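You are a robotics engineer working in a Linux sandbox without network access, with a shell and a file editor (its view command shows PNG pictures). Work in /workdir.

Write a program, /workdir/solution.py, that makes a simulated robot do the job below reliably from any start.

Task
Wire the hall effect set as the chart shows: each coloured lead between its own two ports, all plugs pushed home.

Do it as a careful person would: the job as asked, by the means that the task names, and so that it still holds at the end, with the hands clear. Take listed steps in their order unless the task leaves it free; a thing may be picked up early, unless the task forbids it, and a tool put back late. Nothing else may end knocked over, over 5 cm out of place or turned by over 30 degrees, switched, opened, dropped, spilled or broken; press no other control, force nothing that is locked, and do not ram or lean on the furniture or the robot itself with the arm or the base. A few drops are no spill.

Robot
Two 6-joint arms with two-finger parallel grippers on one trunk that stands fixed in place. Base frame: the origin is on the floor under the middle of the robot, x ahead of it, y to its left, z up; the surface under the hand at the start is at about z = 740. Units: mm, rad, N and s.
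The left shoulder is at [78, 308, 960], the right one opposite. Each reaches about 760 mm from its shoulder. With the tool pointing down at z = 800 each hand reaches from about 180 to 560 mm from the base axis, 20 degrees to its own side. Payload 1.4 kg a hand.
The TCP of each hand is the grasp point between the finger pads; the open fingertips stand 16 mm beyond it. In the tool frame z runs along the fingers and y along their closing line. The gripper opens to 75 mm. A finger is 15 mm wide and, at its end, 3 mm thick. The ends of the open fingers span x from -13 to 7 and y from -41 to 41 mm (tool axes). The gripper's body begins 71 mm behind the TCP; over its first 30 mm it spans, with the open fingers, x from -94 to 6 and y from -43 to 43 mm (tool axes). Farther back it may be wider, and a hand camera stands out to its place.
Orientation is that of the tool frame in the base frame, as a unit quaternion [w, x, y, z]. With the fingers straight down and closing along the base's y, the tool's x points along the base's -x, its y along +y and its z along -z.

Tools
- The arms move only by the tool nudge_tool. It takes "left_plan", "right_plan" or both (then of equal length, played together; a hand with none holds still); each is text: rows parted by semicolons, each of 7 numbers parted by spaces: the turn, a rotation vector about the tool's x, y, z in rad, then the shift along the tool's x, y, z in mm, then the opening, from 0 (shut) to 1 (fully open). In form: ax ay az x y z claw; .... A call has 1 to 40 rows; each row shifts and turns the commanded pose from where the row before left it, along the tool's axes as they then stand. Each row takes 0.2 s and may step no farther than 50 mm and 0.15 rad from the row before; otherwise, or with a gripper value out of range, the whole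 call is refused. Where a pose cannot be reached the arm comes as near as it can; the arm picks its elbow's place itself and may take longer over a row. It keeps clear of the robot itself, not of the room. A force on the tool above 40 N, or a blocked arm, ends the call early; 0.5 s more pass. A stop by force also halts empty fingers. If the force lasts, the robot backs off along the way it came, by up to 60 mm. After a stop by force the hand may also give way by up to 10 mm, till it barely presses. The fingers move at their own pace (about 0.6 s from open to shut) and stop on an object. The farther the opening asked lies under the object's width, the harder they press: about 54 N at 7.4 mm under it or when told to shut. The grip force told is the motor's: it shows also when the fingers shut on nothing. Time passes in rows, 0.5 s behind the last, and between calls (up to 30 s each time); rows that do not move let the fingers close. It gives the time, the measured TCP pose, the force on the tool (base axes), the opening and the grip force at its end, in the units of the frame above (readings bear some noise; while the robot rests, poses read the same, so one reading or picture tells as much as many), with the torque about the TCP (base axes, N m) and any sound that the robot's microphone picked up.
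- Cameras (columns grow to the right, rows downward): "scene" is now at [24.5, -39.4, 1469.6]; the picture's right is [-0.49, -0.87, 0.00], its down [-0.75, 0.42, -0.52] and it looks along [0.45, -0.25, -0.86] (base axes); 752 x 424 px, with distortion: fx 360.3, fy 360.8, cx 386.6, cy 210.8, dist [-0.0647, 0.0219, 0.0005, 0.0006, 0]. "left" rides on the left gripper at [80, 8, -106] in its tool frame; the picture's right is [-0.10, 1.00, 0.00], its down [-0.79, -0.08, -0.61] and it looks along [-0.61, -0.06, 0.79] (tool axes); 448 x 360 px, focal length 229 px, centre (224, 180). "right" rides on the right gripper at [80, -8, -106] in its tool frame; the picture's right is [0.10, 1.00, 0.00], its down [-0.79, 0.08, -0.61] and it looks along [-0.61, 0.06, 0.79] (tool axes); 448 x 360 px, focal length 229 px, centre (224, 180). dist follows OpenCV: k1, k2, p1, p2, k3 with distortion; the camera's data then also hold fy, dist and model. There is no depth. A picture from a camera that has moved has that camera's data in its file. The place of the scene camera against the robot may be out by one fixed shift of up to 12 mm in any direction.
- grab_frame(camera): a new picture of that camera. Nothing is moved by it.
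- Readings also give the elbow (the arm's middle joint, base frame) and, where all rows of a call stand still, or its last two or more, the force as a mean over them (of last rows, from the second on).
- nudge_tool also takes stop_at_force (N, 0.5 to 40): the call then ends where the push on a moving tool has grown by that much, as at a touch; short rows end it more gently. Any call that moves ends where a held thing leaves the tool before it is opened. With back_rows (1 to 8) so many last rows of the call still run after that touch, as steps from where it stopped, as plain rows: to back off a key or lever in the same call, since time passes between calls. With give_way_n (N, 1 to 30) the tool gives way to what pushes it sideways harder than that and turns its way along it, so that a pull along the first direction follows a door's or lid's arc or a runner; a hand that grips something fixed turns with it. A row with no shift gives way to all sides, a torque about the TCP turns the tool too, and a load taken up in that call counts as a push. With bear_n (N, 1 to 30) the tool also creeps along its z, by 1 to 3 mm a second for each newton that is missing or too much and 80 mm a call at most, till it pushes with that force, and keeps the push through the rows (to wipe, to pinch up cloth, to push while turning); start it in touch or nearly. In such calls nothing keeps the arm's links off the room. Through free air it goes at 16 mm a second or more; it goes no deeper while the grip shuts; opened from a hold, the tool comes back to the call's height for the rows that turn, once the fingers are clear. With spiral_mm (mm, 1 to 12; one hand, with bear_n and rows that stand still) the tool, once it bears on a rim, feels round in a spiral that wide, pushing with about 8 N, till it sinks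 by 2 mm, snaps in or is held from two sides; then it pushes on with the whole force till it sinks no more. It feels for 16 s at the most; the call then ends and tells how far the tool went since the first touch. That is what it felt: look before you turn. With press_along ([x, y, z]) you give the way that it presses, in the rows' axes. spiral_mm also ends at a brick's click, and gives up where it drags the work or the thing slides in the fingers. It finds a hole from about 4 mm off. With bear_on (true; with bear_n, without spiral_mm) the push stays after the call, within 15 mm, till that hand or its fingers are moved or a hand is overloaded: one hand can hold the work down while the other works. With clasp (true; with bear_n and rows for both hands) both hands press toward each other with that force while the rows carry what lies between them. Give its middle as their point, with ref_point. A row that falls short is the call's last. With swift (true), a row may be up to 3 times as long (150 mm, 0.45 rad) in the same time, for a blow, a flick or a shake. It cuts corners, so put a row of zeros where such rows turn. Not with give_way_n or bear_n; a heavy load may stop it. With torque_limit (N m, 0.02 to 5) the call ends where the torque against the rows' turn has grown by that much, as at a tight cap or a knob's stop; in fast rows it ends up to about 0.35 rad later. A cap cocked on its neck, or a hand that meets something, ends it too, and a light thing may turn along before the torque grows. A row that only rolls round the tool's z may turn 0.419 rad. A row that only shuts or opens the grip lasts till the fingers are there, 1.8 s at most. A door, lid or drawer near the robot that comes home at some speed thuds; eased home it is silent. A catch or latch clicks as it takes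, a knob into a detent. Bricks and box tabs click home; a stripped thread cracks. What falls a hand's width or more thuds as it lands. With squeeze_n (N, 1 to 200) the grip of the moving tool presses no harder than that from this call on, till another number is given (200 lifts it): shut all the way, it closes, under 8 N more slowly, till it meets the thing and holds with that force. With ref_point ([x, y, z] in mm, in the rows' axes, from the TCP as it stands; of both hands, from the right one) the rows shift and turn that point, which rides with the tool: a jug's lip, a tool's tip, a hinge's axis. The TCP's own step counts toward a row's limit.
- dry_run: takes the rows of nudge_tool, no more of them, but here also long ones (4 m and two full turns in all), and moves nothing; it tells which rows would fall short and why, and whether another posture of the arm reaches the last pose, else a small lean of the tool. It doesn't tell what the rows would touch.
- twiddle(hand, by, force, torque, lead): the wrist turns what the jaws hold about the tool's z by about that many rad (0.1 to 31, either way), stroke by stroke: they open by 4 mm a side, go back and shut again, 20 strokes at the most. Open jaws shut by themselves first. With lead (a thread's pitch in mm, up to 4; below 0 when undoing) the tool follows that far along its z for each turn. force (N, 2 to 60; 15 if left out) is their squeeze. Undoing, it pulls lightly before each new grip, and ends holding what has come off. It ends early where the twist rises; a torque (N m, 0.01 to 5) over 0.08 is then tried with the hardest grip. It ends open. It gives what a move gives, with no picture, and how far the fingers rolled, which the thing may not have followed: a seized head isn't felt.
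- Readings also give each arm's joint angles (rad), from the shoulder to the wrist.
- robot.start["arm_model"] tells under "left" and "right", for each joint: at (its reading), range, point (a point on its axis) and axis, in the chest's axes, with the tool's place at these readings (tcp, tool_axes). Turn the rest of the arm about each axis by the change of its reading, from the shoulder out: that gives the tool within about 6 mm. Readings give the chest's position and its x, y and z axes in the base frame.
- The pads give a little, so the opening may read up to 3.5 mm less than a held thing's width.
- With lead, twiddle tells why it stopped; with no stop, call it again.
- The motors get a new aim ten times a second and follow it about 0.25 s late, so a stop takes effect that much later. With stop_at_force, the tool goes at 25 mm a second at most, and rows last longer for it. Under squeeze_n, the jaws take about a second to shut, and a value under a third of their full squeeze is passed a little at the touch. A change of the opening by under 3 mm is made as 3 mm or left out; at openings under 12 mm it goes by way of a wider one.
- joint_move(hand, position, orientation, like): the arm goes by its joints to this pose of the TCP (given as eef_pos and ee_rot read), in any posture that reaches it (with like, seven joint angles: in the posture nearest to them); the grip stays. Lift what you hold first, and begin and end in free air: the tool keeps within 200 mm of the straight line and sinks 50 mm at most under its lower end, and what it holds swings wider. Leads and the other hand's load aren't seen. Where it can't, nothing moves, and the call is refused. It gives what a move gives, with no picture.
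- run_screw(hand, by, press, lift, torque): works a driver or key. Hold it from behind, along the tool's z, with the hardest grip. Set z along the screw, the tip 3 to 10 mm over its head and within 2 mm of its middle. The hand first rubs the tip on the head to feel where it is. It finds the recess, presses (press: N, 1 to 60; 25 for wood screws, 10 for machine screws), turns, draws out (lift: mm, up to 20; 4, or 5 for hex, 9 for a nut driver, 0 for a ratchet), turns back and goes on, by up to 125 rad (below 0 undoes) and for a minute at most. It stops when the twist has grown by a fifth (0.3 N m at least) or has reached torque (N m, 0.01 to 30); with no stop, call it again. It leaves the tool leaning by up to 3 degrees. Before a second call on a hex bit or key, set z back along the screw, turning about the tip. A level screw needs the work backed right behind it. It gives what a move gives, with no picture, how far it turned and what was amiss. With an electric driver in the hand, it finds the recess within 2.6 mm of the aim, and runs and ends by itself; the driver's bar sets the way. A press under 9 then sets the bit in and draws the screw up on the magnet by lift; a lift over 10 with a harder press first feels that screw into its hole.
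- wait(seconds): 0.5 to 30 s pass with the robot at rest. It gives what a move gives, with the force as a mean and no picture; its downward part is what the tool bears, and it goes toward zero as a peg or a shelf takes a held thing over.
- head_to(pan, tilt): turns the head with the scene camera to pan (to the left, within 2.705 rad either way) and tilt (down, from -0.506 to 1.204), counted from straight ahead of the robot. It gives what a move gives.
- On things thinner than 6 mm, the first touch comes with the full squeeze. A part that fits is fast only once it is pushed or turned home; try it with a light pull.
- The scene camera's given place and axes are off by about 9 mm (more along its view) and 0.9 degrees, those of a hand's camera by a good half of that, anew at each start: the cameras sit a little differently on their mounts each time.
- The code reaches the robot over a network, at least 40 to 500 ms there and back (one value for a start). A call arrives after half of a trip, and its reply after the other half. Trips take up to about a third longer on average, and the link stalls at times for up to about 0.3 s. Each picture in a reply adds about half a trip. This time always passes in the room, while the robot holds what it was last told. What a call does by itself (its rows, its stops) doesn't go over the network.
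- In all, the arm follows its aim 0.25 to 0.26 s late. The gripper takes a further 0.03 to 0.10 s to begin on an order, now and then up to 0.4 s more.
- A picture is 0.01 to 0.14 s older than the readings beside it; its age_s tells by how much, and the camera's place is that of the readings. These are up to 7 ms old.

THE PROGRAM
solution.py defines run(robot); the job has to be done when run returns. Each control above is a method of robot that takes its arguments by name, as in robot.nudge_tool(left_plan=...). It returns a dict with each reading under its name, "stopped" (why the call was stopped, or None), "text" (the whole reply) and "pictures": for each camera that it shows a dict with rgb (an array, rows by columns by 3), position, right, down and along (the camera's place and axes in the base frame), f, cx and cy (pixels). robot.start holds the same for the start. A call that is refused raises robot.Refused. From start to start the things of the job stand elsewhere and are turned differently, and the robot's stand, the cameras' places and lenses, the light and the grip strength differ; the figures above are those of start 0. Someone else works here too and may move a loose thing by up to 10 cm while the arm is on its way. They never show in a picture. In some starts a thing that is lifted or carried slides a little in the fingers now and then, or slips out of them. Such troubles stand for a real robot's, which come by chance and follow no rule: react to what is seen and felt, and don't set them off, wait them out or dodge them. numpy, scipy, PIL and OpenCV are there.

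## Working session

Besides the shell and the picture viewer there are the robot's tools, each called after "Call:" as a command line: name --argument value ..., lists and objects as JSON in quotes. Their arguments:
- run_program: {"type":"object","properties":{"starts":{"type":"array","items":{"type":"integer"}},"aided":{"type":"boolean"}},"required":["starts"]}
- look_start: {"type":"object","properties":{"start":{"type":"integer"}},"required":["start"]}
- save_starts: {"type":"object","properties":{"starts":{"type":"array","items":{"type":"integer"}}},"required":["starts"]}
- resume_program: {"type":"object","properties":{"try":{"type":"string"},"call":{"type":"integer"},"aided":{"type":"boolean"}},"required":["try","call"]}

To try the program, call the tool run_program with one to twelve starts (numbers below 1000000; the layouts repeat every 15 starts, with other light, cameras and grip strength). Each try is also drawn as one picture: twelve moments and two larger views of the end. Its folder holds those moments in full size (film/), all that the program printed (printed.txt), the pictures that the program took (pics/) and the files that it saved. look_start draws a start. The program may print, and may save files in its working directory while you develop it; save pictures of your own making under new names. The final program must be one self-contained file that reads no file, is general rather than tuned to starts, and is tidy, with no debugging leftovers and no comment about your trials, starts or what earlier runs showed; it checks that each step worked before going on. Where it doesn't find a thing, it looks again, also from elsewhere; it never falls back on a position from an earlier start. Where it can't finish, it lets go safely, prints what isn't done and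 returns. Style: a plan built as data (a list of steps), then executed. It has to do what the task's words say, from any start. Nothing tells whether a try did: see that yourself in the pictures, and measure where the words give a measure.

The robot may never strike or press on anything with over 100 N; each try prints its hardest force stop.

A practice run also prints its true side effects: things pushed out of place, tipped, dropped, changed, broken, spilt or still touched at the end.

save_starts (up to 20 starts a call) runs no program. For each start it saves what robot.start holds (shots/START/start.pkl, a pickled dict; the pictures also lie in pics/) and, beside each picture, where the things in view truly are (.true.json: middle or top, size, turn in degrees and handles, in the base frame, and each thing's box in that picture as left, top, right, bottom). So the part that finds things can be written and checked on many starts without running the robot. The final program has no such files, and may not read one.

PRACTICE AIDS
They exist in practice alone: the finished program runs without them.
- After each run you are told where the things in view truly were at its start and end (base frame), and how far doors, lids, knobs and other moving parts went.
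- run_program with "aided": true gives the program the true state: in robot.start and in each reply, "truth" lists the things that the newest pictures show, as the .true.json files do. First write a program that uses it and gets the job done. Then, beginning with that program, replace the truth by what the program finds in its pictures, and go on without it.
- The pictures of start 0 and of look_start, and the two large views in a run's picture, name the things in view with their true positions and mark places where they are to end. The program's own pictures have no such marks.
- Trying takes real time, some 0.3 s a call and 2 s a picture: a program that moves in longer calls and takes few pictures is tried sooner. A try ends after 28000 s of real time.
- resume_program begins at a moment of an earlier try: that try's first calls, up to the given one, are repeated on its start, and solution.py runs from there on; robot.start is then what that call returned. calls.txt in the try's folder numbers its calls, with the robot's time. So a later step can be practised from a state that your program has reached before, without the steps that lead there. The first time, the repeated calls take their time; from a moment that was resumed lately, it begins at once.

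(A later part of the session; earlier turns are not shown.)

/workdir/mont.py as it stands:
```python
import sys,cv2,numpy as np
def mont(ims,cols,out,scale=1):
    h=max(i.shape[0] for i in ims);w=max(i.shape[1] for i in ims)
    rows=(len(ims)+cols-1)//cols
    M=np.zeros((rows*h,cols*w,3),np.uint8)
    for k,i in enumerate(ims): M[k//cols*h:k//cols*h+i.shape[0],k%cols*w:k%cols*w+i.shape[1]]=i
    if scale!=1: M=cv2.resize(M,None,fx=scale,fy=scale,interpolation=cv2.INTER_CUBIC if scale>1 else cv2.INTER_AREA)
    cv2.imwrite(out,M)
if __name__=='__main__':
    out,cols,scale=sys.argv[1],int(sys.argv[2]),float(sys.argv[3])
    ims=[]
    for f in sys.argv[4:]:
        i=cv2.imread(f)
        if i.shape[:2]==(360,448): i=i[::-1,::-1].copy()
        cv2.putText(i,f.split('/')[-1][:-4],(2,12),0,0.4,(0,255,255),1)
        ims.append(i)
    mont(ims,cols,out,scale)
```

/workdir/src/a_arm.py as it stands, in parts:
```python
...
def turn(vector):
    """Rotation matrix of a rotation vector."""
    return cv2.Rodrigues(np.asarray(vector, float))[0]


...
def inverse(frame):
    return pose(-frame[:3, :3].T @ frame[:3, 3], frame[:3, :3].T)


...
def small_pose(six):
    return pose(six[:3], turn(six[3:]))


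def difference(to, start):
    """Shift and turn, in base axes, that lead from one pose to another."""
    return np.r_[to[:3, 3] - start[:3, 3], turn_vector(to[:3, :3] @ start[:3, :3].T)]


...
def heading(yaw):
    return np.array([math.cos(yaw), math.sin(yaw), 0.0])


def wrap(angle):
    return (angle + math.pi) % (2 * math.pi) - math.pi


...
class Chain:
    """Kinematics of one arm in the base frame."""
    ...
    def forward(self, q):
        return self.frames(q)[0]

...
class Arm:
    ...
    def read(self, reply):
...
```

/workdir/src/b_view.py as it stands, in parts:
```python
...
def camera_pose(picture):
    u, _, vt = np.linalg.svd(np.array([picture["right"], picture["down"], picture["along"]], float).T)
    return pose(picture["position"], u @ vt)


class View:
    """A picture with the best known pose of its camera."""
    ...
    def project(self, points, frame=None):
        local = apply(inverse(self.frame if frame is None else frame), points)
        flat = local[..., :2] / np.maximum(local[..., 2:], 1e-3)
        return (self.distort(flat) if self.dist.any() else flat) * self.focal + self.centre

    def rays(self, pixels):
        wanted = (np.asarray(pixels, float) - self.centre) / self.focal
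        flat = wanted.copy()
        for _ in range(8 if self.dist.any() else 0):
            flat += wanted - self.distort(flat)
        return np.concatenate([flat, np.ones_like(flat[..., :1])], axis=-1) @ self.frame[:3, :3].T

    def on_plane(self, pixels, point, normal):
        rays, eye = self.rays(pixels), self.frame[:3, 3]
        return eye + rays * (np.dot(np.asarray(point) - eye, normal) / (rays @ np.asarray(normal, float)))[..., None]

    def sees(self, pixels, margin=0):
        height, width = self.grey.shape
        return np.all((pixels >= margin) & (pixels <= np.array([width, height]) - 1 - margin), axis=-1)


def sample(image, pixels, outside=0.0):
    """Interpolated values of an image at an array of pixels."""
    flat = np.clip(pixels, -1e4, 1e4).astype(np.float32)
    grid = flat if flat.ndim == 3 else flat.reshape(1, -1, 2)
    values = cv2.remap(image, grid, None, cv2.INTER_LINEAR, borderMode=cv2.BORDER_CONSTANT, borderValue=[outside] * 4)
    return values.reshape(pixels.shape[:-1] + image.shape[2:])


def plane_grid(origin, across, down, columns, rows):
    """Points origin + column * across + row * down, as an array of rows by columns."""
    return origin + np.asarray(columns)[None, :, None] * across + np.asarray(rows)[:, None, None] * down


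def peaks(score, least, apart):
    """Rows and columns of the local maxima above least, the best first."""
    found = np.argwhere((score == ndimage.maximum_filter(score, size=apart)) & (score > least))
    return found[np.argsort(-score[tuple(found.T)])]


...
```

```bash
cd /workdir; cat > ba2.py <<'EOF'
exec(open('src/a_arm.py').read()); exec(open('src/b_view.py').read())
import pickle,sys
from mont import mont
np.set_printoptions(suppress=True,linewidth=200,precision=2)
st,L=pickle.load(open('runs/005_start0/log.pkl','rb')); obs=pickle.load(open('/tmp/obs.pkl','rb'))
SY=np.array([292,246,200,115,69,23,-23,-69,-115,-200,-246,-292.])
ch={s:Chain(st['arm_model'][s],np.array([0,0,960.])) for s in('left','right')}
mount={s:inverse(ch[s].forward(l['q']))@camera_pose(l['pic']) for s in ch for l in L if l['cam']==s}
for s in ch:
    print(s,mount[s][:3,3],np.std([(inverse(ch[s].forward(l['q']))@camera_pose(l['pic']))[:3,3] for l in L if l['cam']==s],axis=0))
V={k:View(L[k]['pic']) for k,_,_ in obs}
def model(x,k):
    s=L[k]['cam'];o=36+(0 if s=='left' else 12)
    return ch[s].forward(L[k]['q']+x[o:o+6])@mount[s]@small_pose(x[o+6:o+12])
S0=np.c_[562+0*SY,SY-115,770+0*SY]
def res(x):
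    S=S0+x[:36].reshape(12,3);r=[]
    for k,o,_ in obs:
        r.append((V[k].project(S[list(o)],model(x,k))-np.array(list(o.values()))).ravel())
    return np.concatenate(r+[x[:36]/30]+[x[36:]/np.tile([.03,.02,.02,.06,.06,.06,3,3,3,.006,.006,.006],2)])
x=least_squares(res,np.zeros(60),loss='cauchy',f_scale=1.5,x_scale='jac').x
S=S0+x[:36].reshape(12,3);print(S.T,-np.diff(S[:,1]));print(x[36:42]*1e3,x[42:45],x[45:48]*1e3);print(x[48:54]*1e3,x[54:57],x[57:]*1e3)
for k,o,_ in obs:
    e=V[k].project(S[list(o)],model(x,k))-np.array(list(o.values()));print(k,np.median(e,0),np.abs(e-np.median(e,0)).max().round(1),end=' | ')
pickle.dump((S,{k:model(x,k) for k,_,_ in obs}),open('/tmp/ba.pkl','wb'))
ims=[]
for k in (4,5,6,7,12,21,20,18):
    v=V[k];v.frame=model(x,k)
    for t in st['truth'] if 'truth' in st else L[k]['truth']:
        if 'plug' not in t['name']: continue
        c=np.array(t['centre']);c[2]=745.5;h=heading(math.radians(t['yaw']+90))
        if not v.sees(v.project([c-35*h,c+30*h])).all() or np.linalg.norm(c-v.frame[:3,3])>140: continue
        G=plane_grid(c,np.array([h[1],-h[0],0]),-h,np.arange(-15,15,.2),np.arange(-45,60,.2))
        im=sample(v.rgb,v.project(G))[:,:,::-1].astype(np.uint8).copy()
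        for a in range(-40,60,10): cv2.line(im,(0,(a+45)*5),(15 if a else 150,(a+45)*5),(255,255,255))
        cv2.line(im,(75,0),(75,30),(255,255,255));ims.append(im)
mont(ims[:12],12,'v/a.png')
EOF
python3 ba2.py
```

```text
left [  78.99    7.83 -106.59] [0.11 0.21 0.17]
right [  78.69   -8.19 -106.28] [0.16 0.17 0.2 ]
[[ 554.63  552.24  550.22  546.36  545.69  543.33  541.53  539.72  537.65  534.38  531.98  527.08]
 [ 161.67  116.44   71.63  -16.38  -62.55 -107.21 -152.82 -198.39 -243.93 -332.61 -378.1  -421.61]
 [ 769.41  770.    770.19  770.21  769.48  769.86  769.75  769.45  769.75  768.75  769.16  770.5 ]] [45.23 44.81 88.01 46.16 44.66 45.61 45.57 45.54 88.68 45.49 43.51]
[ 44.39  27.19  -9.89  -7.38  18.35 -43.9 ] [-0.7   5.69 -1.07] [-0.15  1.35  2.  ]
[-40.42  20.96   0.8   81.82   5.63  92.5 ] [-1.52 -0.62 -2.69] [ 5.41 -2.49 -0.34]
1 [2.08 0.17] 0.2 | 2 [0.22 0.76] 0.5 | 3 [-1.22  0.14] 0.7 | 4 [0.74 0.87] 0.7 | 5 [0.78 0.14] 0.8 | 6 [-0.32 -2.26] 1.5 | 7 [-0.5   0.01] 0.8 | 8 [-0.81 -0.12] 12.3 | 9 [-0.1  -0.66] 0.1 | 10 [ 0.2  -0.13] 0.4 | 11 [-0.51 -0.48] 0.2 | 12 [-0.06 -0.16] 0.2 | 13 [-0.08  0.04] 0.6 | 14 [0.45 0.02] 0.7 | 15 [-1.54 -0.54] 1.0 | 16 [ 0.73 -0.6 ] 1.0 | 17 [1.4  0.33] 2.4 | 18 [-0.96  0.13] 0.1 | 19 [-2.12 -2.52] 1.6 | 20 [ 0.54 -0.17] 0.5 | 21 [ 1.09 -1.1 ] 1.0 | 22 [-0.02  0.01] 0.8 | 23 [1.47 0.25] 1.2 | 24 [-0.51  0.74] 0.5 | 25 [0.15 1.32] 0.3 | 26 [0.5  0.12] 0.5 | 27 [-2.48  0.36] 1.0 | 28 [-0.24  0.44] 0.5 | 
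```

```bash
cd /workdir; cat > ba3.py <<'EOF'
exec(open('ba2.py').read().split("x=least_squares")[0])
TR=[t for t in L[1]['truth'] if 'plug' in t['name']]
def member(rgb,col):
    s=rgb.sum(2)+30;r,g,b=np.moveaxis(rgb,2,0)
    return {'red':(r-(g+b)/2)/160,'blue':(b-r-15)/120,'yellow':((r+g)/2-b+10)/140,'white':(rgb.mean(2)-150)/80,'black':(105-rgb.mean(2))/60}[col].clip(0,1).astype(np.float32)
A=np.linspace(0,2*np.pi,24,endpoint=False)
def solid(v,c,h,s0,r0,s1,r1,P):
    n=np.array([-h[1],h[0],0]);ring=np.cos(A)[:,None]*n+np.sin(A)[:,None]*[0,0,1]
    uv=v.project(np.r_[c+h*s0+ring*r0,c+h*s1+ring*r1]);H=uv[cv2.convexHull(uv.astype(np.float32),returnPoints=False).ravel()]
    e=np.roll(H,-1,0)-H;N=np.c_[e[:,1],-e[:,0]]/np.linalg.norm(e,axis=1)[:,None]
    return (P@N.T-(H*N).sum(1)).max(1)
def fit(v,t):
    c=np.array(t['centre']);c[2]=745.5;y=math.radians(t['yaw']+90);h=heading(y)
    if not v.sees(v.project([c-45*h,c+30*h]),8).all() or np.linalg.norm(c-v.frame[:3,3])>230: return
    M=member(v.rgb,t['name'].split()[0]);uv=v.project([c-45*h,c+30*h]);lo=np.maximum(uv.min(0)-25,0).astype(int);hi=np.minimum(uv.max(0)+25,[447,359]).astype(int)
    if uv[:,1].max()>140 and abs(uv[:,0].mean()-224)<110: return
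    P=np.stack(np.meshgrid(np.arange(lo[0],hi[0]),np.arange(lo[1],hi[1])),-1).reshape(-1,2);m=M[P[:,1],P[:,0]]
    def sd(p):
        cc=c+[p[0],p[1],0];hh=heading(y+p[2]/30)
        return np.minimum(np.minimum(solid(v,cc,hh,15,5.5,-p[3],5.5,P),solid(v,cc,hh,-p[3],4.6,-p[3]-15,2.8,P)),solid(v,cc,hh,-30,2,-50,2,P))
    p=np.array([0,0,0,18.])
    for bl in (4,2,.6):
        w=(sd(p)<3+bl*2)
        mm=cv2.GaussianBlur(M,(0,0),bl*1.5)[P[:,1],P[:,0]] if bl>1 else m
        s=least_squares(lambda p:np.r_[(w/(1+np.exp(np.clip(sd(p)/bl,-30,30)))-w*mm),(p[3]-18)*(bl-.55)],p,diff_step=None,max_nfev=15);p=s.x
    if np.sqrt((s.fun**2).sum()/w.sum())>0.2: return
    cc=c+[p[0],p[1],0];hh=heading(y+p[2]/30)
    return v.project([cc+15*hh,cc-p[3]*hh]),c,h,p
S,F=pickle.load(open('/tmp/ba.pkl','rb'))
x=np.zeros(62);x[60:]=15,-18
F={k:f for k,_,f in obs}
for it in range(2):
    PO=[]
    for k in V:
        V[k].frame=F[k]
        for t in TR:
            if t['name'].split()[0] in('red','blue','yellow','white'):
                f=fit(V[k],t)
                if f: PO.append((k,)+f)
    def res2(x): return np.concatenate([res(x[:60])]+[(V[k].project([c+h*x[60],c+h*x[61]],model(x,k))-uv).ravel()*.7 for k,uv,c,h,p in PO])
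    x=least_squares(res2,x,loss='cauchy',f_scale=1.5,x_scale='jac').x
    F={k:model(x,k) for k in V}
    S=S0+x[:36].reshape(12,3);print(len(PO),S.T,-np.diff(S[:,1]),x[60:]);print(x[36:42]*1e3,x[42:45],x[45:48]*1e3);print(x[48:54]*1e3,x[54:57],x[57:60]*1e3)
print(np.array([p for *_,p in PO]).mean(0),np.array([p for *_,p in PO]).std(0))
pickle.dump((S,F,PO,x),open('/tmp/ba3.pkl','wb'))
for k in V:
    s=L[k]['cam'];o=36+(0 if s=='left' else 12)
    print(k,difference(ch[s].forward(L[k]['q']+x[o:o+6]),ch[s].forward(L[k]['q']))*[1,1,1,57.3,57.3,57.3],[p[:2].round(1).tolist() for kk,_,_,_,p in PO if kk==k])
ims=[]
for k,uv,c,h,p in sorted(PO,key=lambda o:np.linalg.norm(o[2]-F[o[0]][:3,3]))[:10]:
        v=V[k];c=c+[p[0],p[1],0];h=turn([0,0,p[2]/30])@h
        G=plane_grid(c,np.array([h[1],-h[0],0]),-h,np.arange(-15,15,.2),np.arange(-45,60,.2))
        im=sample(v.rgb,v.project(G))[:,:,::-1].astype(np.uint8).copy()
        for a in range(-40,60,10): cv2.line(im,(0,(a+45)*5),(15 if a else 150,(a+45)*5),(255,255,255))
        d=v.frame[:3,3]-c;cv2.putText(im,'%.0f'%math.degrees(math.atan2(d[2],-d@h)),(30,15),0,.5,(0,0,0));ims.append(im)
mont(ims,10,'v/a.png')
EOF
time python3 ba3.py
```

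```text
left [  78.99    7.83 -106.59] [0.11 0.21 0.17]
right [  78.69   -8.19 -106.28] [0.16 0.17 0.2 ]
7 [[ 555.19  554.48  554.33  552.82  552.6   551.86  551.17  550.56  549.36  548.82  547.22  544.9 ]
 [ 177.51  132.31   87.52   -0.47  -45.9   -90.78 -136.21 -181.52 -226.24 -315.3  -359.88 -404.99]
 [ 772.41  773.27  773.32  774.13  774.17  774.83  775.32  775.42  776.43  775.72  776.67  777.28]] [45.2  44.78 88.   45.42 44.88 45.44 45.3  44.73 89.06 44.58 45.11] [  8.11 -17.22]
[ 19.39  10.02   2.83  -5.4   20.51 -40.23] [ 2.27  2.77 -0.55] [-7.81 -2.47 -2.66]
[-21.79  44.9  -19.16  82.21  -0.66  80.48] [ 2.22 16.35  2.22] [13.76 -6.44 -4.82]
6 [[ 555.59  554.85  554.64  552.99  552.75  551.97  551.24  550.62  549.52  548.81  547.21  544.73]
 [ 177.2   131.99   87.18   -0.75  -46.18  -91.03 -136.39 -181.68 -226.5  -315.49 -360.14 -405.19]
 [ 772.33  773.17  773.23  774.04  774.07  774.72  775.16  775.24  776.16  775.49  776.42  777.15]] [45.21 44.81 87.93 45.42 44.85 45.36 45.29 44.82 89.   44.65 45.05] [  8.46 -17.76]
[ 18.65  10.96   1.3   -4.91  19.94 -41.15] [ 1.72  2.77 -0.53] [-7.84 -1.92 -1.99]
[-23.27  44.06 -18.6   81.61  -1.29  80.48] [ 2.91 15.7   2.39] [12.9  -7.48 -5.6 ]
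[-6.88 -2.08 -0.6  12.63] [1.06 3.87 0.38 1.74]
1 [ 0.06 -0.91 -3.46  1.81  0.11 -3.  ] []
2 [-1.83 -1.67 -3.91  2.06 -0.04 -2.84] []
3 [-1.21 -2.54 -4.47  2.04 -0.21 -2.72] [[-6.2, -0.1], [-5.6, -0.4]]
4 [-3.   -2.62 -4.58  2.15 -0.02 -2.73] []
5 [-4.05 -2.71 -4.98  2.15 -0.23 -2.76] []
6 [-4.82 -2.69 -5.14  2.22 -0.37 -2.68] []
7 [-4.79 -1.75 -4.52  2.09 -0.14 -2.92] []
8 [-1.86 -1.95 -4.57  1.56 -0.56 -3.15] []
9 [-2.6  -0.61 -3.41  2.14 -0.2  -2.77] []
10 [-0.78 -1.8  -3.93  2.02  0.08 -2.72] []
11 [-0.77 -2.79 -4.39  2.02  0.5  -2.7 ] []
12 [-3.02 -1.75 -3.7   2.11  0.41 -2.82] [[-7.1, -0.6]]
13 [-2.04 -2.57 -5.13  1.45 -0.1  -3.31] []
14 [-3.28 -1.27 -4.02  2.05 -0.52 -2.86] []
15 [-17.46  -2.71  -9.1    1.44   6.4   -5.79] []
16 [-15.05  -8.81 -13.32   0.12   5.87  -5.65] [[-6.0, -4.3]]
17 [-19.3   -6.95 -15.87   1.32   6.87  -5.56] []
18 [-16.79 -11.19 -17.64   0.29   5.86  -5.56] []
19 [-13.82 -15.1  -18.51  -0.84   5.42  -5.55] []
20 [-11.05 -17.33 -19.73  -1.34   4.98  -5.45] []
21 [-10.14 -16.97 -16.27  -1.77   4.29  -5.52] []
22 [-14.47 -13.11 -10.79  -2.21   5.88  -5.88] []
23 [-14.94 -10.71 -13.56  -0.43   5.61  -5.55] []
24 [-20.86  -1.82 -14.45   2.73   6.67  -5.54] [[-7.7, 2.5]]
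25 [-21.    -1.09 -16.84   3.31   5.97  -5.56] []
26 [-16.77  -8.96 -14.9    0.53   5.19  -5.55] [[-8.7, -9.5]]
27 [-13.52 -10.56 -10.18  -1.65   5.77  -5.94] []
28 [ -7.61 -14.59 -13.69  -2.18   4.47  -5.55] []
real	0m45.876s
user	1m14.112s
sys	0m4.823s
```

View /workdir/v/a.png

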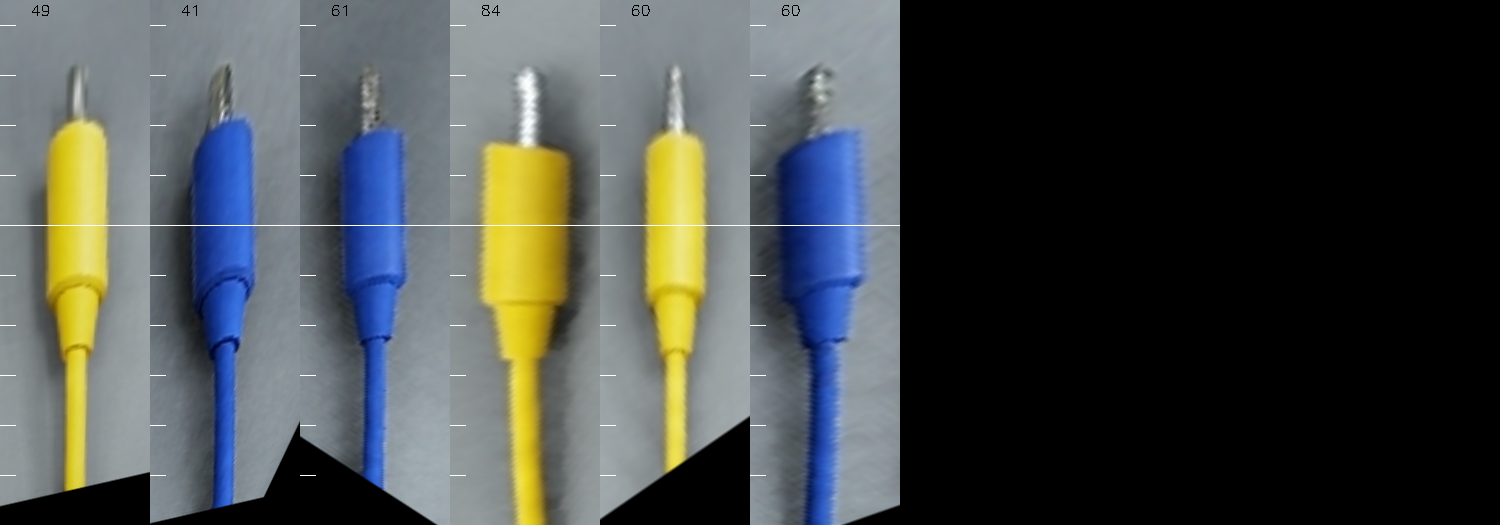

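```bash
cd /workdir
cat > lib.py <<'EOF'
import glob,pickle,json,sys,os
for _f in sorted(glob.glob('/workdir/src/*.py')): exec(compile(open(_f).read(),_f,'exec'))
from mont import mont
np.set_printoptions(suppress=True,linewidth=200,precision=2)
def bgr(a): return np.clip(a[:,:,::-1],0,255).astype(np.uint8).copy()
EOF
python3 - <<'EOF'
from lib import *
out={}
for i in range(20):
    s=pickle.load(open(f'shots/{i}/start.pkl','rb'))
    for cam in('scene','right','left'):
        v=View(s['pictures'][cam]);T=json.load(open(f'shots/{i}/pics/000_{cam}.true.json'))['things']
        G=plane_grid(np.array([0,0,740.]),np.array([0,1,0]),np.array([1,0,0]),np.arange(-300,200,4),np.arange(320,520,4));uv=v.project(G);ok=v.sees(uv)
        px=sample(v.rgb,uv)[ok];px=px[(px.mean(1)>70)&(px.mean(1)<215)];bg=np.median(px,0)
        r=v.rgb/bg;lum=r.mean(2);a=r[...,0]-(r[...,1]+r[...,2])/2;b=(r[...,1]-r[...,2])*.866;ch=np.hypot(a,b);hue=np.degrees(np.arctan2(b,a))
        m=np.zeros(lum.shape,np.uint8);m[uv[ok][:,1].astype(int),uv[ok][:,0].astype(int)]=1;m=cv2.dilate(m,np.ones((9,9)))>0
        line=f'{i} {cam[:2]} {bg.round()}'
        for n,h0 in(('r',0),('y',55),('g',130),('b',-138)):
            k=m&(ch>.45)&(np.abs((hue-h0+180)%360-180)<25);k=cv2.erode(k.astype(np.uint8),np.ones((3,3)))>0
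            if k.sum()>5: line+=f' {n}: h{np.median(hue[k]):.0f} c{np.median(ch[k]):.2f} l{np.median(lum[k]):.2f}'
        k=cv2.erode((m&(lum>1.2)&(ch<.3)).astype(np.uint8),np.ones((3,3)))>0
        if cam!='scene' and k.sum()>5: line+=f' w {np.median(r[k],0)}'
        if cam!='left' or i%3==0: print(line)
EOF
```

```text
0 sc [134. 136. 136.] r: h2 c1.03 l0.75 y: h50 c1.07 l1.19 b: h-138 c0.87 l0.86
0 ri [162. 169. 173.] r: h3 c0.83 l0.81 y: h52 c0.84 l1.15 b: h-141 c0.70 l0.87 w [1.51 1.47 1.44]
0 le [149. 158. 165.] r: h2 c0.97 l0.62 b: h-138 c0.75 l0.72 w [1.58 1.53 1.46]
1 sc [104. 107. 107.] r: h2 c1.18 l0.82 y: h48 c1.19 l1.28
1 ri [140. 142. 144.] r: h2 c1.04 l0.74 y: h52 c1.05 l1.22 w [1.64 1.61 1.55]
2 sc [118. 122. 130.] r: h1 c1.03 l0.74 y: h50 c1.15 l1.27 b: h-137 c0.82 l0.84
2 ri [160. 165. 173.] r: h2 c0.95 l0.72 y: h52 c0.84 l1.18 g: h134 c0.58 l0.78 w [1.57 1.54 1.47]
3 sc [121. 119. 113.] r: h3 c1.06 l0.81 y: h49 c1.06 l1.20 g: h131 c0.65 l0.72 b: h-138 c0.90 l0.95
3 ri [160. 163. 164.] r: h3 c0.96 l0.78 y: h52 c1.01 l1.10 g: h132 c0.62 l0.67 b: h-141 c0.78 l0.87 w [1.55 1.52 1.5 ]
3 le [164. 168. 168.] r: h3 c0.96 l0.75 y: h51 c0.97 l1.00 b: h-141 c0.80 l0.95 w [1.55 1.52 1.51]
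4 sc [118. 125. 132.] r: h2 c1.04 l0.86 y: h47 c1.15 l1.29
4 ri [152. 155. 158.] r: h3 c0.95 l0.90 y: h51 c1.05 l1.11 b: h-142 c0.78 l0.99 w [1.64 1.58 1.51]
5 sc [139. 131. 127.] y: h54 c1.02 l1.21
5 ri [189. 181. 177.] r: h3 c0.86 l0.67 y: h61 c0.71 l1.12 w [1.35 1.41 1.43]
6 sc [108. 107. 115.] r: h2 c1.01 l0.84 y: h49 c1.11 l1.23
6 ri [175. 165. 164.] r: h2 c0.83 l0.79 y: h53 c0.86 l1.04 b: h-140 c0.66 l0.82 w [1.46 1.52 1.44]
6 le [160. 161. 174.] r: h2 c0.94 l0.81 w [1.59 1.58 1.47]
7 sc [116. 117. 120.] r: h2 c0.99 l0.71 y: h48 c0.98 l1.18 b: h-136 c0.89 l0.93
7 ri [141. 140. 151.] r: h2 c0.88 l0.78 y: h52 c1.06 l1.07 b: h-139 c0.73 l0.95 w [1.57 1.56 1.49]
8 sc [102. 108. 116.] r: h2 c1.05 l0.84 y: h46 c1.15 l1.20
8 ri [126. 136. 146.] r: h2 c1.03 l0.80 y: h48 c1.14 l1.14 g: h132 c0.62 l0.66 b: h-140 c0.83 l0.84 w [1.77 1.7  1.59]
9 sc [102. 101. 100.] r: h2 c1.19 l0.78 y: h47 c1.16 l1.22 b: h-135 c0.94 l0.96
9 ri [152. 149. 148.] r: h2 c0.96 l0.86 y: h51 c1.04 l1.14 b: h-136 c0.77 l0.98 w [1.61 1.62 1.58]
9 le [142. 141. 143.] r: h2 c0.97 l0.79 y: h48 c0.89 l1.02 b: h-136 c0.82 l0.92 w [1.7  1.7  1.66]
10 sc [103. 101. 107.] r: h2 c1.21 l0.80 y: h49 c1.35 l1.48
10 ri [155. 154. 164.] r: h2 c1.04 l0.82 y: h54 c1.13 l1.21 w [1.63 1.6  1.5 ]
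11 sc [105. 121. 138.] r: h1 c1.04 l0.82 y: h47 c1.23 l1.30 b: h-138 c0.87 l0.99
11 ri [160. 159. 172.] r: h1 c0.86 l0.81 y: h51 c0.99 l1.14 w [1.6  1.55 1.44]
12 sc [125. 134. 147.] r: h1 c1.05 l0.74 y: h48 c1.23 l1.34
12 ri [142. 144. 153.] r: h2 c1.10 l0.74 y: h50 c1.14 l1.23 g: h132 c0.59 l0.66 w [1.73 1.65 1.53]
12 le [135. 145. 157.] r: h1 c1.05 l0.72 y: h49 c1.07 l1.05 w [1.64 1.56 1.46]
13 sc [121. 119. 119.] r: h2 c1.09 l0.73 y: h49 c1.20 l1.19 b: h-138 c0.85 l0.84
13 ri [193. 204. 211.] r: h2 c0.88 l0.69 y: h56 c0.93 l0.97 w [1.32 1.25 1.21]
14 sc [116. 109. 107.] r: h2 c1.08 l0.73 y: h50 c1.24 l1.31 b: h-135 c0.96 l0.89
14 ri [133. 131. 130.] r: h2 c1.01 l0.67 y: h53 c1.07 l1.20 b: h-138 c0.87 l0.84 w [1.68 1.71 1.68]
15 sc [114. 116. 116.] r: h2 c1.09 l0.78 y: h49 c1.17 l1.38 b: h-136 c0.93 l0.85
15 ri [139. 147. 150.] r: h2 c0.91 l0.80 y: h51 c1.00 l1.19 b: h-138 c0.78 l0.86 w [1.64 1.61 1.58]
15 le [135. 136. 137.] r: h2 c1.01 l0.66 b: h-136 c0.81 l0.76 w [1.71 1.67 1.59]
16 sc [ 91. 100. 107.] r: h2 c1.23 l0.81 y: h45 c1.40 l1.41
16 ri [134. 145. 155.] r: h1 c1.07 l0.76 y: h46 c0.95 l1.24 w [1.89 1.76 1.64]
17 sc [ 96. 104. 107.] r: h2 c1.12 l0.79 y: h45 c1.27 l1.45 b: h-135 c0.94 l0.95
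17 ri [122. 129. 137.] r: h1 c1.06 l0.74 y: h49 c1.21 l1.26 g: h132 c0.66 l0.75 w [1.89 1.81 1.71]
18 sc [116. 114. 116.] r: h2 c1.03 l0.80 y: h49 c1.11 l1.33 b: h-136 c0.86 l0.93
18 ri [149. 146. 146.] r: h2 c0.96 l0.77 y: h51 c1.01 l1.13 b: h-139 c0.82 l0.84 w [1.63 1.62 1.56]
18 le [134. 130. 128.] r: h2 c0.96 l0.76 y: h50 c0.99 l1.10 b: h-138 c0.85 l0.91 w [1.69 1.68 1.63]
19 sc [105. 103. 105.] r: h2 c1.17 l0.83 y: h48 c1.26 l1.32
19 ri [148. 154. 160.] r: h2 c0.94 l0.83 y: h51 c1.05 l1.20 b: h-140 c0.81 l0.90 w [1.68 1.64 1.57]
```

```bash
cd /workdir; cat > src/c_plugs.py <<'EOF'


# ---------------------------------------------------------------- leads and plugs in pictures

# A plug's frame has its origin in the middle of the sleeve and its x axis toward the pin.
SLEEVE_RADIUS, SLEEVE_END, PIN_TIP, BOOT_END = 5.5, 15.0, 31.0, -25.0
UP = np.array([0.0, 0.0, 1.0])
HUES = {"red": (2, 0.95), "yellow": (50, 1.0), "green": (132, 0.6), "blue": (-138, 0.78)}   # degrees, strength
COLOURS = [*HUES, "white", "black"]


def smooth_background(rgb, mask, reach):
    """The colour of a plain surface that fills most of the mask, with its soft shading."""
    small = cv2.resize(rgb, None, fx=0.25, fy=0.25, interpolation=cv2.INTER_AREA)
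    within = cv2.resize(mask.astype(np.float32), small.shape[1::-1], interpolation=cv2.INTER_AREA) > 0.99
    overall = np.median(small[within] if within.any() else small.reshape(-1, 3), axis=0)
    ground = np.broadcast_to(overall, small.shape)
    for limit in (0.3, 0.22, 0.15):
        ratio = small / np.maximum(ground, 1)
        plain = (within & (np.abs(ratio.mean(axis=2) - 1) < limit) & (np.ptp(ratio, axis=2) < 0.13)).astype(np.float32)
        weight = cv2.GaussianBlur(plain, (0, 0), reach / 4)[..., None]
        ground = (cv2.GaussianBlur(small * plain[..., None], (0, 0), reach / 4) + 0.01 * overall) / (weight + 0.01)
    return np.maximum(cv2.resize(ground.astype(np.float32), rgb.shape[1::-1], interpolation=cv2.INTER_LINEAR), 8)


def colour_shares(rgb, ground):
    """For each lead colour, how much of each pixel has it (0 to 1), against a grey ground."""
    ratio = rgb / ground
    light = ratio.mean(axis=-1)
    a, b = ratio[..., 0] - (ratio[..., 1] + ratio[..., 2]) / 2, (ratio[..., 1] - ratio[..., 2]) * 0.866
    shares = {}
    for colour, (hue, strength) in HUES.items():
        cos, sin = math.cos(math.radians(hue)), math.sin(math.radians(hue))
        off = np.maximum(np.abs(b * cos - a * sin) - 0.04, 0)
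        shares[colour] = (a * cos + b * sin - 1.7 * off - 0.08) / (0.7 * strength)
    tint = np.hypot(a, b)
    brightest = np.clip(255 / ground.mean(axis=-1) - 1, 0.18, 0.6)
    shares["white"] = (ratio.min(axis=-1) - 1.03) / (0.65 * brightest) - np.maximum(tint - 0.25, 0) * 4
    shares["black"] = (0.8 - light) / 0.42 - np.maximum(tint - 0.13, 0) * 6
    return {colour: np.clip(share, 0, 1).astype(np.float32) for colour, share in shares.items()}


def plug_probes(eyes, slack):
    """Points inside and outside a plug's outline, in its frame, for cameras at eyes (in that frame).

    Gives the points (cameras by points by 3) and, for each, its part of the outline and its sign.
    """
    distance = np.linalg.norm(eyes, axis=1, keepdims=True)
    across = np.linalg.norm(eyes[:, 1:], axis=1, keepdims=True)
    toward = eyes * [0, 1, 1] / across
    side = np.cross([1.0, 0, 0], toward)
    stretch = slack * distance / across
    behind = np.where(eyes[:, :1] < 0, 1.0, -1.0)
    points, parts, signs = [], [], []

    def add(part, sign, along, aside, raised=0.0):
        points.append(np.array([1.0, 0, 0]) * along + side * aside + toward * raised)
        parts.append(part)
        signs.append(sign)

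    for way in (-1, 1):
        for along in (-12, -6, 0, 6, 12):
            add("side", 1, along, way * (SLEEVE_RADIUS - slack))
            add("side", -1, along, way * (SLEEVE_RADIUS + slack))
            add("core", 1, along, way * 1.5)
        for aside in (2.6, 3.6):
            rim = behind * math.sqrt(SLEEVE_RADIUS ** 2 - aside ** 2)
            add("front", 1, SLEEVE_END - stretch, way * aside, rim)
            add("front", -1, SLEEVE_END + stretch, way * aside, rim)
        for along in (20, 26):
            add("ahead", -1, along + stretch, way * 3.2, behind * 4)
        for along, radius in ((-19, 3.9), (-23, 3.1)):
            add("boot", 1, along, way * max(radius - slack, 0))
            add("boot", -1, along, way * (radius + slack), -behind * 2)
    for along in (36, 42):
        add("ahead", -1, along + stretch, 0)
    for along in (-27, -31):
        add("cord", 1, along, 0)
    return np.stack(points, axis=1), np.array(parts), np.array(signs)


PART_WEIGHTS = {"side": 0.3, "core": 0.22, "front": 0.2, "boot": 0.16, "cord": 0.12, "ahead": 0.25}


def plug_scores(view, share, origins, rotations, slack):
    """How well plugs at these poses fit a colour's share of the picture; 1 is a perfect fit."""
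    eyes = np.einsum("nij,ni->nj", rotations, view.frame[:3, 3] - origins)
    probes, parts, signs = plug_probes(eyes, slack)
    values = sample(share, view.project(origins[:, None] + probes @ rotations.transpose(0, 2, 1)), np.nan)
    values = np.where(np.isnan(values), 0.3, values)
    weights = np.array([sign * PART_WEIGHTS[part] / np.sum((parts == part) & (signs == sign))
                        for part, sign in zip(parts, signs)])
    return values @ weights


def yaw_rotations(yaws):
    cos, sin, zero = np.cos(yaws), np.sin(yaws), np.zeros_like(yaws)
    return np.stack([cos, -sin, zero, sin, cos, zero, zero, zero, zero + 1], axis=-1).reshape(-1, 3, 3)


def grid(*axes):
    return np.stack(np.meshgrid(*axes, indexing="ij"), axis=-1).reshape(-1, len(axes))


class Plug:
    """A plug as seen lying on the table."""

    def __init__(self, colour, position, yaw, score):
        self.colour, self.position, self.yaw, self.score = colour, position, wrap(yaw), score

    def __repr__(self):
        return f"{self.colour} plug at {self.position[0]:.0f}, {self.position[1]:.0f}, turned {math.degrees(self.yaw):.0f}"


def fit_lying_plug(view, share, colour, position, yaws, span):
    """The best fitting plug within span mm of a position, from rough to fine."""
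    pixel = np.linalg.norm(position - view.frame[:3, 3]) / view.focal[0]
    steps = np.linspace(-1, 1, 5)
    for fine in (0, 1, 2, 3):
        slack = max(0.9 * pixel, (2.6, 1.8, 1.2, 0.9)[fine])
        tries = grid(steps * span, steps * span * (0.6 if fine else 0.5), yaws)
        rotations = yaw_rotations(tries[:, 2])
        origins = position + rotations[:, :, 0] * tries[:, :1] + rotations[:, :, 1] * tries[:, 1:2]
        scores = plug_scores(view, share, origins, rotations, slack)
        best = scores.argmax()
        position, yaw = origins[best], tries[best, 2]
        yaws, span = yaw + steps * (0.16, 0.08, 0.04, 0.0)[fine], (3.6, 1.8, 0.9, 0.0)[fine]
    score = plug_scores(view, share, position[None], yaw_rotations(np.array([yaw])), max(1.2 * pixel, 1.8))[0]
    return Plug(colour, position, yaw, float(score))


def find_plugs(view, share, colour, area, allowed, most=6):
    """Plugs of one colour that lie in an area (a grid of points 1 mm apart), the best fit first."""
    flat = sample(share, view.project(area))
    disc = cv2.getStructuringElement(cv2.MORPH_ELLIPSE, (11, 11)).astype(np.float32)
    thick = cv2.filter2D(flat, -1, disc / disc.sum())
    stout = cv2.GaussianBlur(np.maximum(thick - 0.45, 0), (0, 0), 5) * allowed * (thick > 0.45)
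    stout *= cv2.blur(flat, (41, 41)) < 0.7
    plugs = []
    for row, column in peaks(stout, 0.02, 13)[:most]:
        plugs.append(fit_lying_plug(view, share, colour, area[row, column], np.radians(np.arange(0, 360, 12.0)), 7.0))
    kept = []
    for plug in sorted(plugs, key=lambda p: -p.score):
        offsets = [yaw_rotations(np.array([k.yaw]))[0].T @ (plug.position - k.position) for k in kept]
        if plug.score > 0.3 and all(abs(o[0]) > 30 or abs(o[1]) > 8 for o in offsets):
            kept.append(plug)
    return kept
EOF
cat > t1.py <<'EOF'
from lib import *
import time
st,L=pickle.load(open('runs/005_start0/log.pkl','rb'));S,F,PO,x=pickle.load(open('/tmp/ba3.pkl','rb'))
TR=[t for t in L[1]['truth'] if 'plug' in t['name']]
area=plane_grid(np.array([0,0,745.5]),np.array([0,1,0]),np.array([1,0,0]),np.arange(-480,300),np.arange(230,535))
def finger(v):
    m=np.zeros(v.grey.shape,np.uint8)
    if v.grey.shape[0]==360: m[145:,120:330]=1
    return m>0
out=[];ims=[]
for k,l in enumerate(L):
    t0=time.time()
    v=View(l['pic'],F.get(k));uv=np.stack(np.meshgrid(np.arange(v.grey.shape[1]),np.arange(v.grey.shape[0])),-1)
    P=v.on_plane(uv,[0,0,740],UP);mask=(P[...,0]>230)&(P[...,0]<540)&(P[...,1]>-480)&(P[...,1]<300)&(v.rays(uv)[...,2]<0)&~finger(v)
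    sh=colour_shares(v.rgb,smooth_background(v.rgb,mask,20));allowed=sample(mask.astype(np.float32),v.project(area))>.5
    if k: allowed&=np.linalg.norm(area-v.frame[:3,3],axis=2)<300
    line=''
    for c in COLOURS:
        for p in find_plugs(v,sh[c],c,area,allowed):
            ts=[t for t in TR if c in t['name']]
            if not ts: line+=f' g{p.score:.2f}';continue
            t=min(ts,key=lambda t:np.linalg.norm(p.position-t['centre']));e=p.position+3*heading(p.yaw)-t['centre'];ey=math.degrees(wrap(p.yaw-math.radians(t['yaw']+90)))
            line+=f' {c[:3]}{p.score:.2f}({e[0]:.0f},{e[1]:.0f},{ey:.0f})'
            if p.score>.6 and k and np.linalg.norm(e)<25 and abs(ey)<15: out.append((k,v.project([p.position+15*heading(p.yaw),p.position-15*heading(p.yaw)]),np.r_[t['centre'][:2],745.5],heading(math.radians(t['yaw']+90)),p.score))
    print(k,'%.1f'%(time.time()-t0),line)
pickle.dump(out,open('/tmp/po.pkl','wb'))
EOF
python3 t1.py
```

```text
0 0.6  red0.86(-2,-15,0) red0.86(-1,-16,0) yel0.93(2,-17,0) yel0.91(0,-16,0) yel0.58(-130,74,172) yel0.51(-33,3,-170) yel0.48(-125,130,-125) g0.85 g0.83 blu0.87(-1,-16,0) blu0.86(-2,-17,-1) whi0.99(-1,-16,1) whi0.98(-1,-16,0) bla0.82(0,-16,1) bla0.80(-1,-15,3)
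1 0.2  blu0.94(-3,-4,-2) bla0.41(-71,285,11)
2 0.2  red0.98(-5,-0,-2) red0.98(-5,-0,-2) blu0.99(-3,-2,-1) blu0.97(-4,-1,-2) whi0.75(-4,-1,-2) bla0.43(-64,202,10) bla0.37(-103,119,169)
3 0.2  red0.90(-3,1,-1) blu0.99(-2,0,-1) blu0.92(-2,0,0) blu0.41(-54,4,169) whi0.46(0,-8,-24) bla0.40(-71,204,166) bla0.33(-58,165,152)
4 0.2  red0.98(-6,0,-2) blu0.95(-4,-1,-1) blu0.76(-3,-2,-1) bla0.39(-66,164,1)
5 0.2  red1.00(-5,-2,-1) red0.96(-5,-1,-1) blu0.76(-3,-3,-1) whi0.75(-4,-2,-0) bla0.59(-24,1,164)
6 0.2  red0.96(-3,-2,-1) red0.96(-2,-2,-1) blu0.61(-2,-3,-0) whi0.76(-1,-2,2) whi0.70(-2,-3,0) bla0.65(-12,-1,172) bla0.61(-19,-2,167) bla0.50(-76,6,169)
7 0.2  red1.00(-5,-0,-1) red1.00(-5,-0,-2) red0.44(-102,24,174) red0.43(-63,6,-172) blu0.97(-3,-1,-1) blu0.89(-2,-2,1) whi0.92(-4,-1,-0) whi0.82(-6,-0,-2) bla0.69(-9,-1,-0) bla0.57(-80,7,171) bla0.38(-102,31,3)
8 0.2  red0.99(-2,-1,0) red0.58(-24,5,167) red0.46(-160,35,178) blu1.00(-1,-2,-1) blu0.73(-1,-2,-1) whi0.74(-1,-2,-2) bla0.44(-160,2,-176) bla0.42(-80,114,1) bla0.41(-114,-2,-12)
9 0.2  red0.94(-4,-2,-2) blu0.99(-4,-2,-2) blu0.61(-27,-3,-172) whi0.60(-3,-2,-0) whi0.43(1,-8,-23) bla0.39(-84,202,-174) bla0.36(-89,116,1) bla0.33(-88,83,1)
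10 0.2  red0.43(-44,14,162) blu0.85(-3,0,-1) blu0.84(-2,-1,-2) bla0.38(-68,290,14) bla0.34(-78,207,162)
11 0.1 
12 0.2  red0.39(2,-0,154) blu0.99(-4,-2,-2) blu0.96(-4,-1,-2) bla0.41(-82,202,14)
13 0.2  red0.99(-2,-2,-2) red0.98(-3,-2,-1) blu1.00(0,-3,-2) blu0.99(-1,-2,-1) whi0.98(-1,-3,-0)
14 0.2  red0.97(-4,-2,-1) red0.97(-4,-2,-1) blu0.98(-3,-3,-1) blu0.59(-27,-7,-168) whi0.92(-3,-2,-2) whi0.79(-4,-2,-2) bla0.51(-85,5,172) bla0.51(-177,-9,72) bla0.43(-103,31,6) bla0.42(-108,-1,-12) bla0.39(-135,8,6)
15 0.2  yel0.99(-4,-1,-1) yel0.97(-3,0,-1) yel0.47(-60,34,-172) yel0.43(-102,72,176)
16 0.2  red0.86(0,-1,-2) yel0.99(-4,-6,-1) yel0.34(-3,-20,89) g0.89 whi0.95(0,-0,-2) bla0.92(-3,-6,-1) bla0.78(-2,-5,-2) bla0.43(-29,-150,6)
17 0.2  yel0.59(-6,-1,-3) g0.99 whi0.49(-1,5,-12) bla0.80(-5,-5,-2) bla0.63(-27,-5,-168) bla0.46(-73,-8,-172) bla0.44(-78,-9,-169) bla0.36(-27,-148,2)
18 0.2  g0.64 bla0.67(-15,-6,-169) bla0.66(-6,-5,-2) bla0.47(-39,-148,167) bla0.46(-63,-7,-174)
19 0.2  red0.96(-0,1,-2) whi0.66(-1,0,-0) bla0.61(-24,-2,169) bla0.57(-14,0,169) bla0.45(-73,1,174)
20 0.2  red1.00(-2,-1,-2) red0.84(-1,1,-1) whi0.96(-0,0,-2) whi0.76(-2,-3,1) bla0.67(-9,0,10) bla0.61(-26,-1,168) bla0.46(-67,3,172)
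21 0.2  red1.00(2,-4,-2) red0.65(3,-1,-1) whi0.97(1,-6,-0) whi0.96(4,-2,-2) bla0.59(-69,-0,172) bla0.51(-49,-3,167) bla0.46(-102,0,171) bla0.45(-145,-4,-179) bla0.44(-138,-0,175)
22 0.2  red0.47(-146,36,-26) red0.42(-69,12,-171) yel0.53(-6,5,-2) whi0.98(-3,4,-3) bla0.85(-9,3,-1)
23 0.2  red0.98(0,-1,-3) yel1.00(-2,-7,-1) g0.86 whi0.84(1,-0,-3) whi0.47(2,-1,7) bla0.53(-183,24,-90) bla0.35(-48,-148,169)
24 0.2  yel1.00(-6,0,-2) yel0.53(-7,-1,-2) g0.94 bla0.82(-7,-5,-1) bla0.44(-48,-231,4) bla0.43(-74,-11,-167) bla0.40(-124,3,170)
25 0.2  g0.99 g0.99 bla0.35(9,-18,-138)
26 0.2  yel1.00(-6,-11,0) yel0.56(-9,-15,-3) g0.71 bla0.88(-7,-11,-1) bla0.47(-46,-235,14)
27 0.2  red0.98(-3,-1,-2) yel0.98(-6,-1,0) whi1.00(-3,-0,-2) bla0.91(-5,-3,-0) bla0.74(-6,-2,-0)
28 0.2  red0.96(-3,0,-2) red0.71(-8,2,-2) red0.42(-92,16,-12) blu0.46(-49,-4,-171) whi0.96(-2,-0,-2) whi0.96(-1,1,-2) bla0.44(-70,3,172) bla0.44(-173,-6,65)
```

```bash
cd /workdir; cat > ba4.py <<'EOF'
from lib import *
st,L=pickle.load(open('runs/005_start0/log.pkl','rb')); obs=pickle.load(open('/tmp/obs.pkl','rb'));PO=[p for p in pickle.load(open('/tmp/po.pkl','rb')) if p[4]>.8]
SY=np.array([291,246,201,112.5,67.5,22.5,-22.5,-67.5,-112.5,-201,-246,-291.])
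ch={s:Chain(st['arm_model'][s],np.array([0,0,960.])) for s in('left','right')}
mount={s:inverse(ch[s].forward(l['q']))@camera_pose(l['pic']) for s in ch for l in L if l['cam']==s}
V={k:View(L[k]['pic']) for k,_,_ in obs};S0=np.c_[552+0*SY,SY-113,774+0*SY]
ks=list(V);ix={k:i for i,k in enumerate(ks)}
S,F,_,x0=pickle.load(open('/tmp/ba3.pkl','rb'))
def res(x):
    S=S0+x[:36].reshape(12,3);r=[];Fr={k:F[k]@small_pose(x[40+6*ix[k]:46+6*ix[k]]) for k in ks}
    for k in ks: V[k].focal=np.ones(2)*L[k]['pic']['f']*(1+x[38+(L[k]['cam']=='right')]*.01)
    for k,o,_ in obs: r.append((V[k].project(S[list(o)],Fr[k])-np.array(list(o.values()))).ravel()*3)
    for k,uv,c,h,_ in PO: r.append((V[k].project([c+h*x[36],c+h*x[37]],Fr[k])-uv).ravel())
    return np.concatenate(r+[x[:36]/30,x[40:]/np.tile([15,15,15,.05,.05,.05],len(ks)),[x[36]-12,x[37]+18],x[38:40]*10])
x=np.zeros(40+6*len(ks));x[36:38]=12,-18
s=least_squares(res,x,loss='soft_l1',f_scale=1,x_scale='jac',max_nfev=25);x=s.x
S=S0+x[:36].reshape(12,3);print(S.T,-np.diff(S[:,1]),x[36:40],np.median(np.abs(s.fun)))
Fr={k:F[k]@small_pose(x[40+6*ix[k]:46+6*ix[k]]) for k in ks}
pickle.dump((S,Fr),open('/tmp/ba4.pkl','wb'))
for side in ch:
    kk=[k for k in ks if L[k]['cam']==side and sum(p[0]==k for p in PO)>=2]
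    def r2(y): return np.concatenate([difference(ch[side].forward(L[k]['q']+y[:6])@mount[side]@small_pose(y[6:]),Fr[k])*[1,1,1,250,250,250] for k in kk]+[y/[.05,.05,.05,.1,.1,.1,5,5,5,.008,.008,.008]])
    s=least_squares(r2,np.zeros(12),loss='soft_l1');print(side,s.x[:6]*1e3,s.x[6:9],s.x[9:]*1e3)
    for n,k in enumerate(kk): print(k,difference(Fr[k],camera_pose(L[k]['pic']))*[1,1,1,57.3,57.3,57.3],s.fun[6*n:6*n+6]*[1,1,1,.229,.229,.229],((L[k]['c']-L[k]['q'])*1e3).round())
EOF
time python3 ba4.py
```

```text
[[ 555.39  554.97  554.62  553.94  553.63  553.29  553.03  552.5   552.2   552.1   551.36  551.63]
 [ 178.68  133.75   88.93    1.73  -43.35  -88.31 -133.47 -178.39 -223.52 -311.37 -356.22 -401.57]
 [ 772.72  773.05  773.29  773.94  774.22  774.49  774.79  775.06  775.28  775.17  775.69  775.68]] [44.93 44.82 87.2  45.08 44.97 45.16 44.91 45.13 87.85 44.85 45.36] [ 10.07 -19.76   0.03  -0.  ] 0.2020475718827015
left [ 13.02   3.19   1.78  -0.07  19.22 -41.61] [0.37 1.17 1.6 ] [-3.24 -0.84 -0.45]
2 [ 0.89  3.44 -0.82  1.72 -0.55 -2.61] [-0.39 -0.21  0.05  0.22  0.21 -0.05] [  9.  23. -18.  21.  17.  13.]
3 [ 2.04  0.18  0.97  1.89 -0.51 -2.66] [ 0.53  0.71 -1.15 -0.08  0.08  0.17] [ -5.  23.  10. -20.  14.  12.]
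4 [ 0.22  2.32 -1.09  1.95 -0.4  -2.35] [-0.05  0.27  0.11  0.1   0.13 -0.19] [ 6. 26.  8. 22. 13. 13.]
5 [-0.54  2.95 -1.93  2.   -0.47 -2.48] [-0.08 -0.52  0.31 -0.07 -0.03 -0.14] [  6.  27. -21.  24.  17.  13.]
6 [-2.3   3.45 -3.02  2.39 -0.37 -2.6 ] [ 0.91 -0.7   1.43 -0.31 -0.22  0.1 ] [  1. -22. -15. -23. -11.  11.]
7 [-2.55  3.87 -2.08  1.77 -0.26 -2.59] [-0.53  0.34 -0.1   0.2  -0.13 -0.14] [  8.  27.   3.  25.  13. -14.]
8 [ 2.4   0.62 -1.08  1.37 -0.78 -3.28] [ 0.31 -0.23 -0.17 -0.06  0.05  0.33] [ -6. -33.  14. -15.  13. -12.]
9 [ 0.53  3.99 -0.59  2.   -0.55 -2.68] [-0.46 -0.3  -0.22 -0.04  0.06  0.15] [ -0. -25. -19.  21.  12. -17.]
10 [ 3.14  1.43  1.28  1.79 -0.04 -2.44] [-0.34  0.48 -1.1   0.08 -0.14 -0.02] [  0. -25. -27.  27.  18. -13.]
12 [-1.45  3.51 -0.8   1.9   0.22 -2.62] [-0.34  0.13 -0.71  0.08 -0.17  0.1 ] [  5. -25. -28.  30. -12. -19.]
13 [-0.04  2.66 -3.19  1.21 -0.49 -2.92] [ 0.62 -0.19  0.96  0.08  0.11 -0.2 ] [  5. -29.  21. -27.  15. -13.]
14 [-0.58  4.28 -2.18  1.97 -0.94 -2.56] [ 0.28 -0.26  0.43 -0.09  0.18 -0.05] [  6.  22. -22. -21. -12. -13.]
right [-14.42  48.49 -46.42 108.94   3.97  81.58] [1.96 9.98 5.72] [ 5.09 -4.38 -3.53]
15 [ 3.23 11.05 10.1   0.61  7.03 -5.69] [-0.7  -0.18  0.4   0.09 -0.2   0.21] [  6. -25. -18. -25. -15. -11.]
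16 [ 4.76  7.4   6.43 -0.47  6.41 -5.19] [ 0.25 -0.86  1.28 -0.15 -0.08 -0.28] [  1. -24. -16.  17.  10.  10.]
20 [ 5.2  -0.11  0.88 -2.03  5.44 -5.14] [-0.75  1.83 -0.11  0.01 -0.23 -0.09] [  2.  27. -17.  21.  14.  -9.]
21 [ 7.6  -0.68 -1.61 -2.45  4.72 -4.96] [ 1.36 -0.6   1.92  0.07 -0.1  -0.34] [  0. -39.  14. -23. -13. -10.]
22 [-1.44  4.52  9.29 -3.39  5.56 -5.65] [ 0.69  5.41 -2.52  0.34  0.34  0.1 ] [ -7.  27.  12. -17. -10. -11.]
23 [ 3.21  5.79  5.38 -0.83  5.58 -5.09] [ 2.14  0.54  1.41 -0.24  0.4  -0.25] [ -7.  20.  11. -17.  14. -14.]
24 [-2.67 11.63  6.65  2.19  6.97 -5.12] [-0.5  -0.12 -0.67 -0.15  0.15 -0.16] [  1.  20.  13. -20.  17. -14.]
26 [ 8.95 12.12  4.97 -0.14  5.68 -6.07] [ -1.69 -10.31  -0.94   0.17   0.03   0.64] [ -5.  22. -19. -16. -14. -13.]
27 [10.23  6.24  6.9  -2.65  6.05 -5.61] [-2.2  -0.71 -2.55  0.29  0.07  0.18] [  5. -33.   9.  12. -13. -10.]
28 [ 9.76  1.63  5.18 -2.66  4.91 -5.38] [-1.82  3.1   0.34 -0.2  -0.21  0.07] [  0.  20. -17.  19.  15. -12.]
real	0m11.504s
user	0m13.678s
sys	0m0.178s
```

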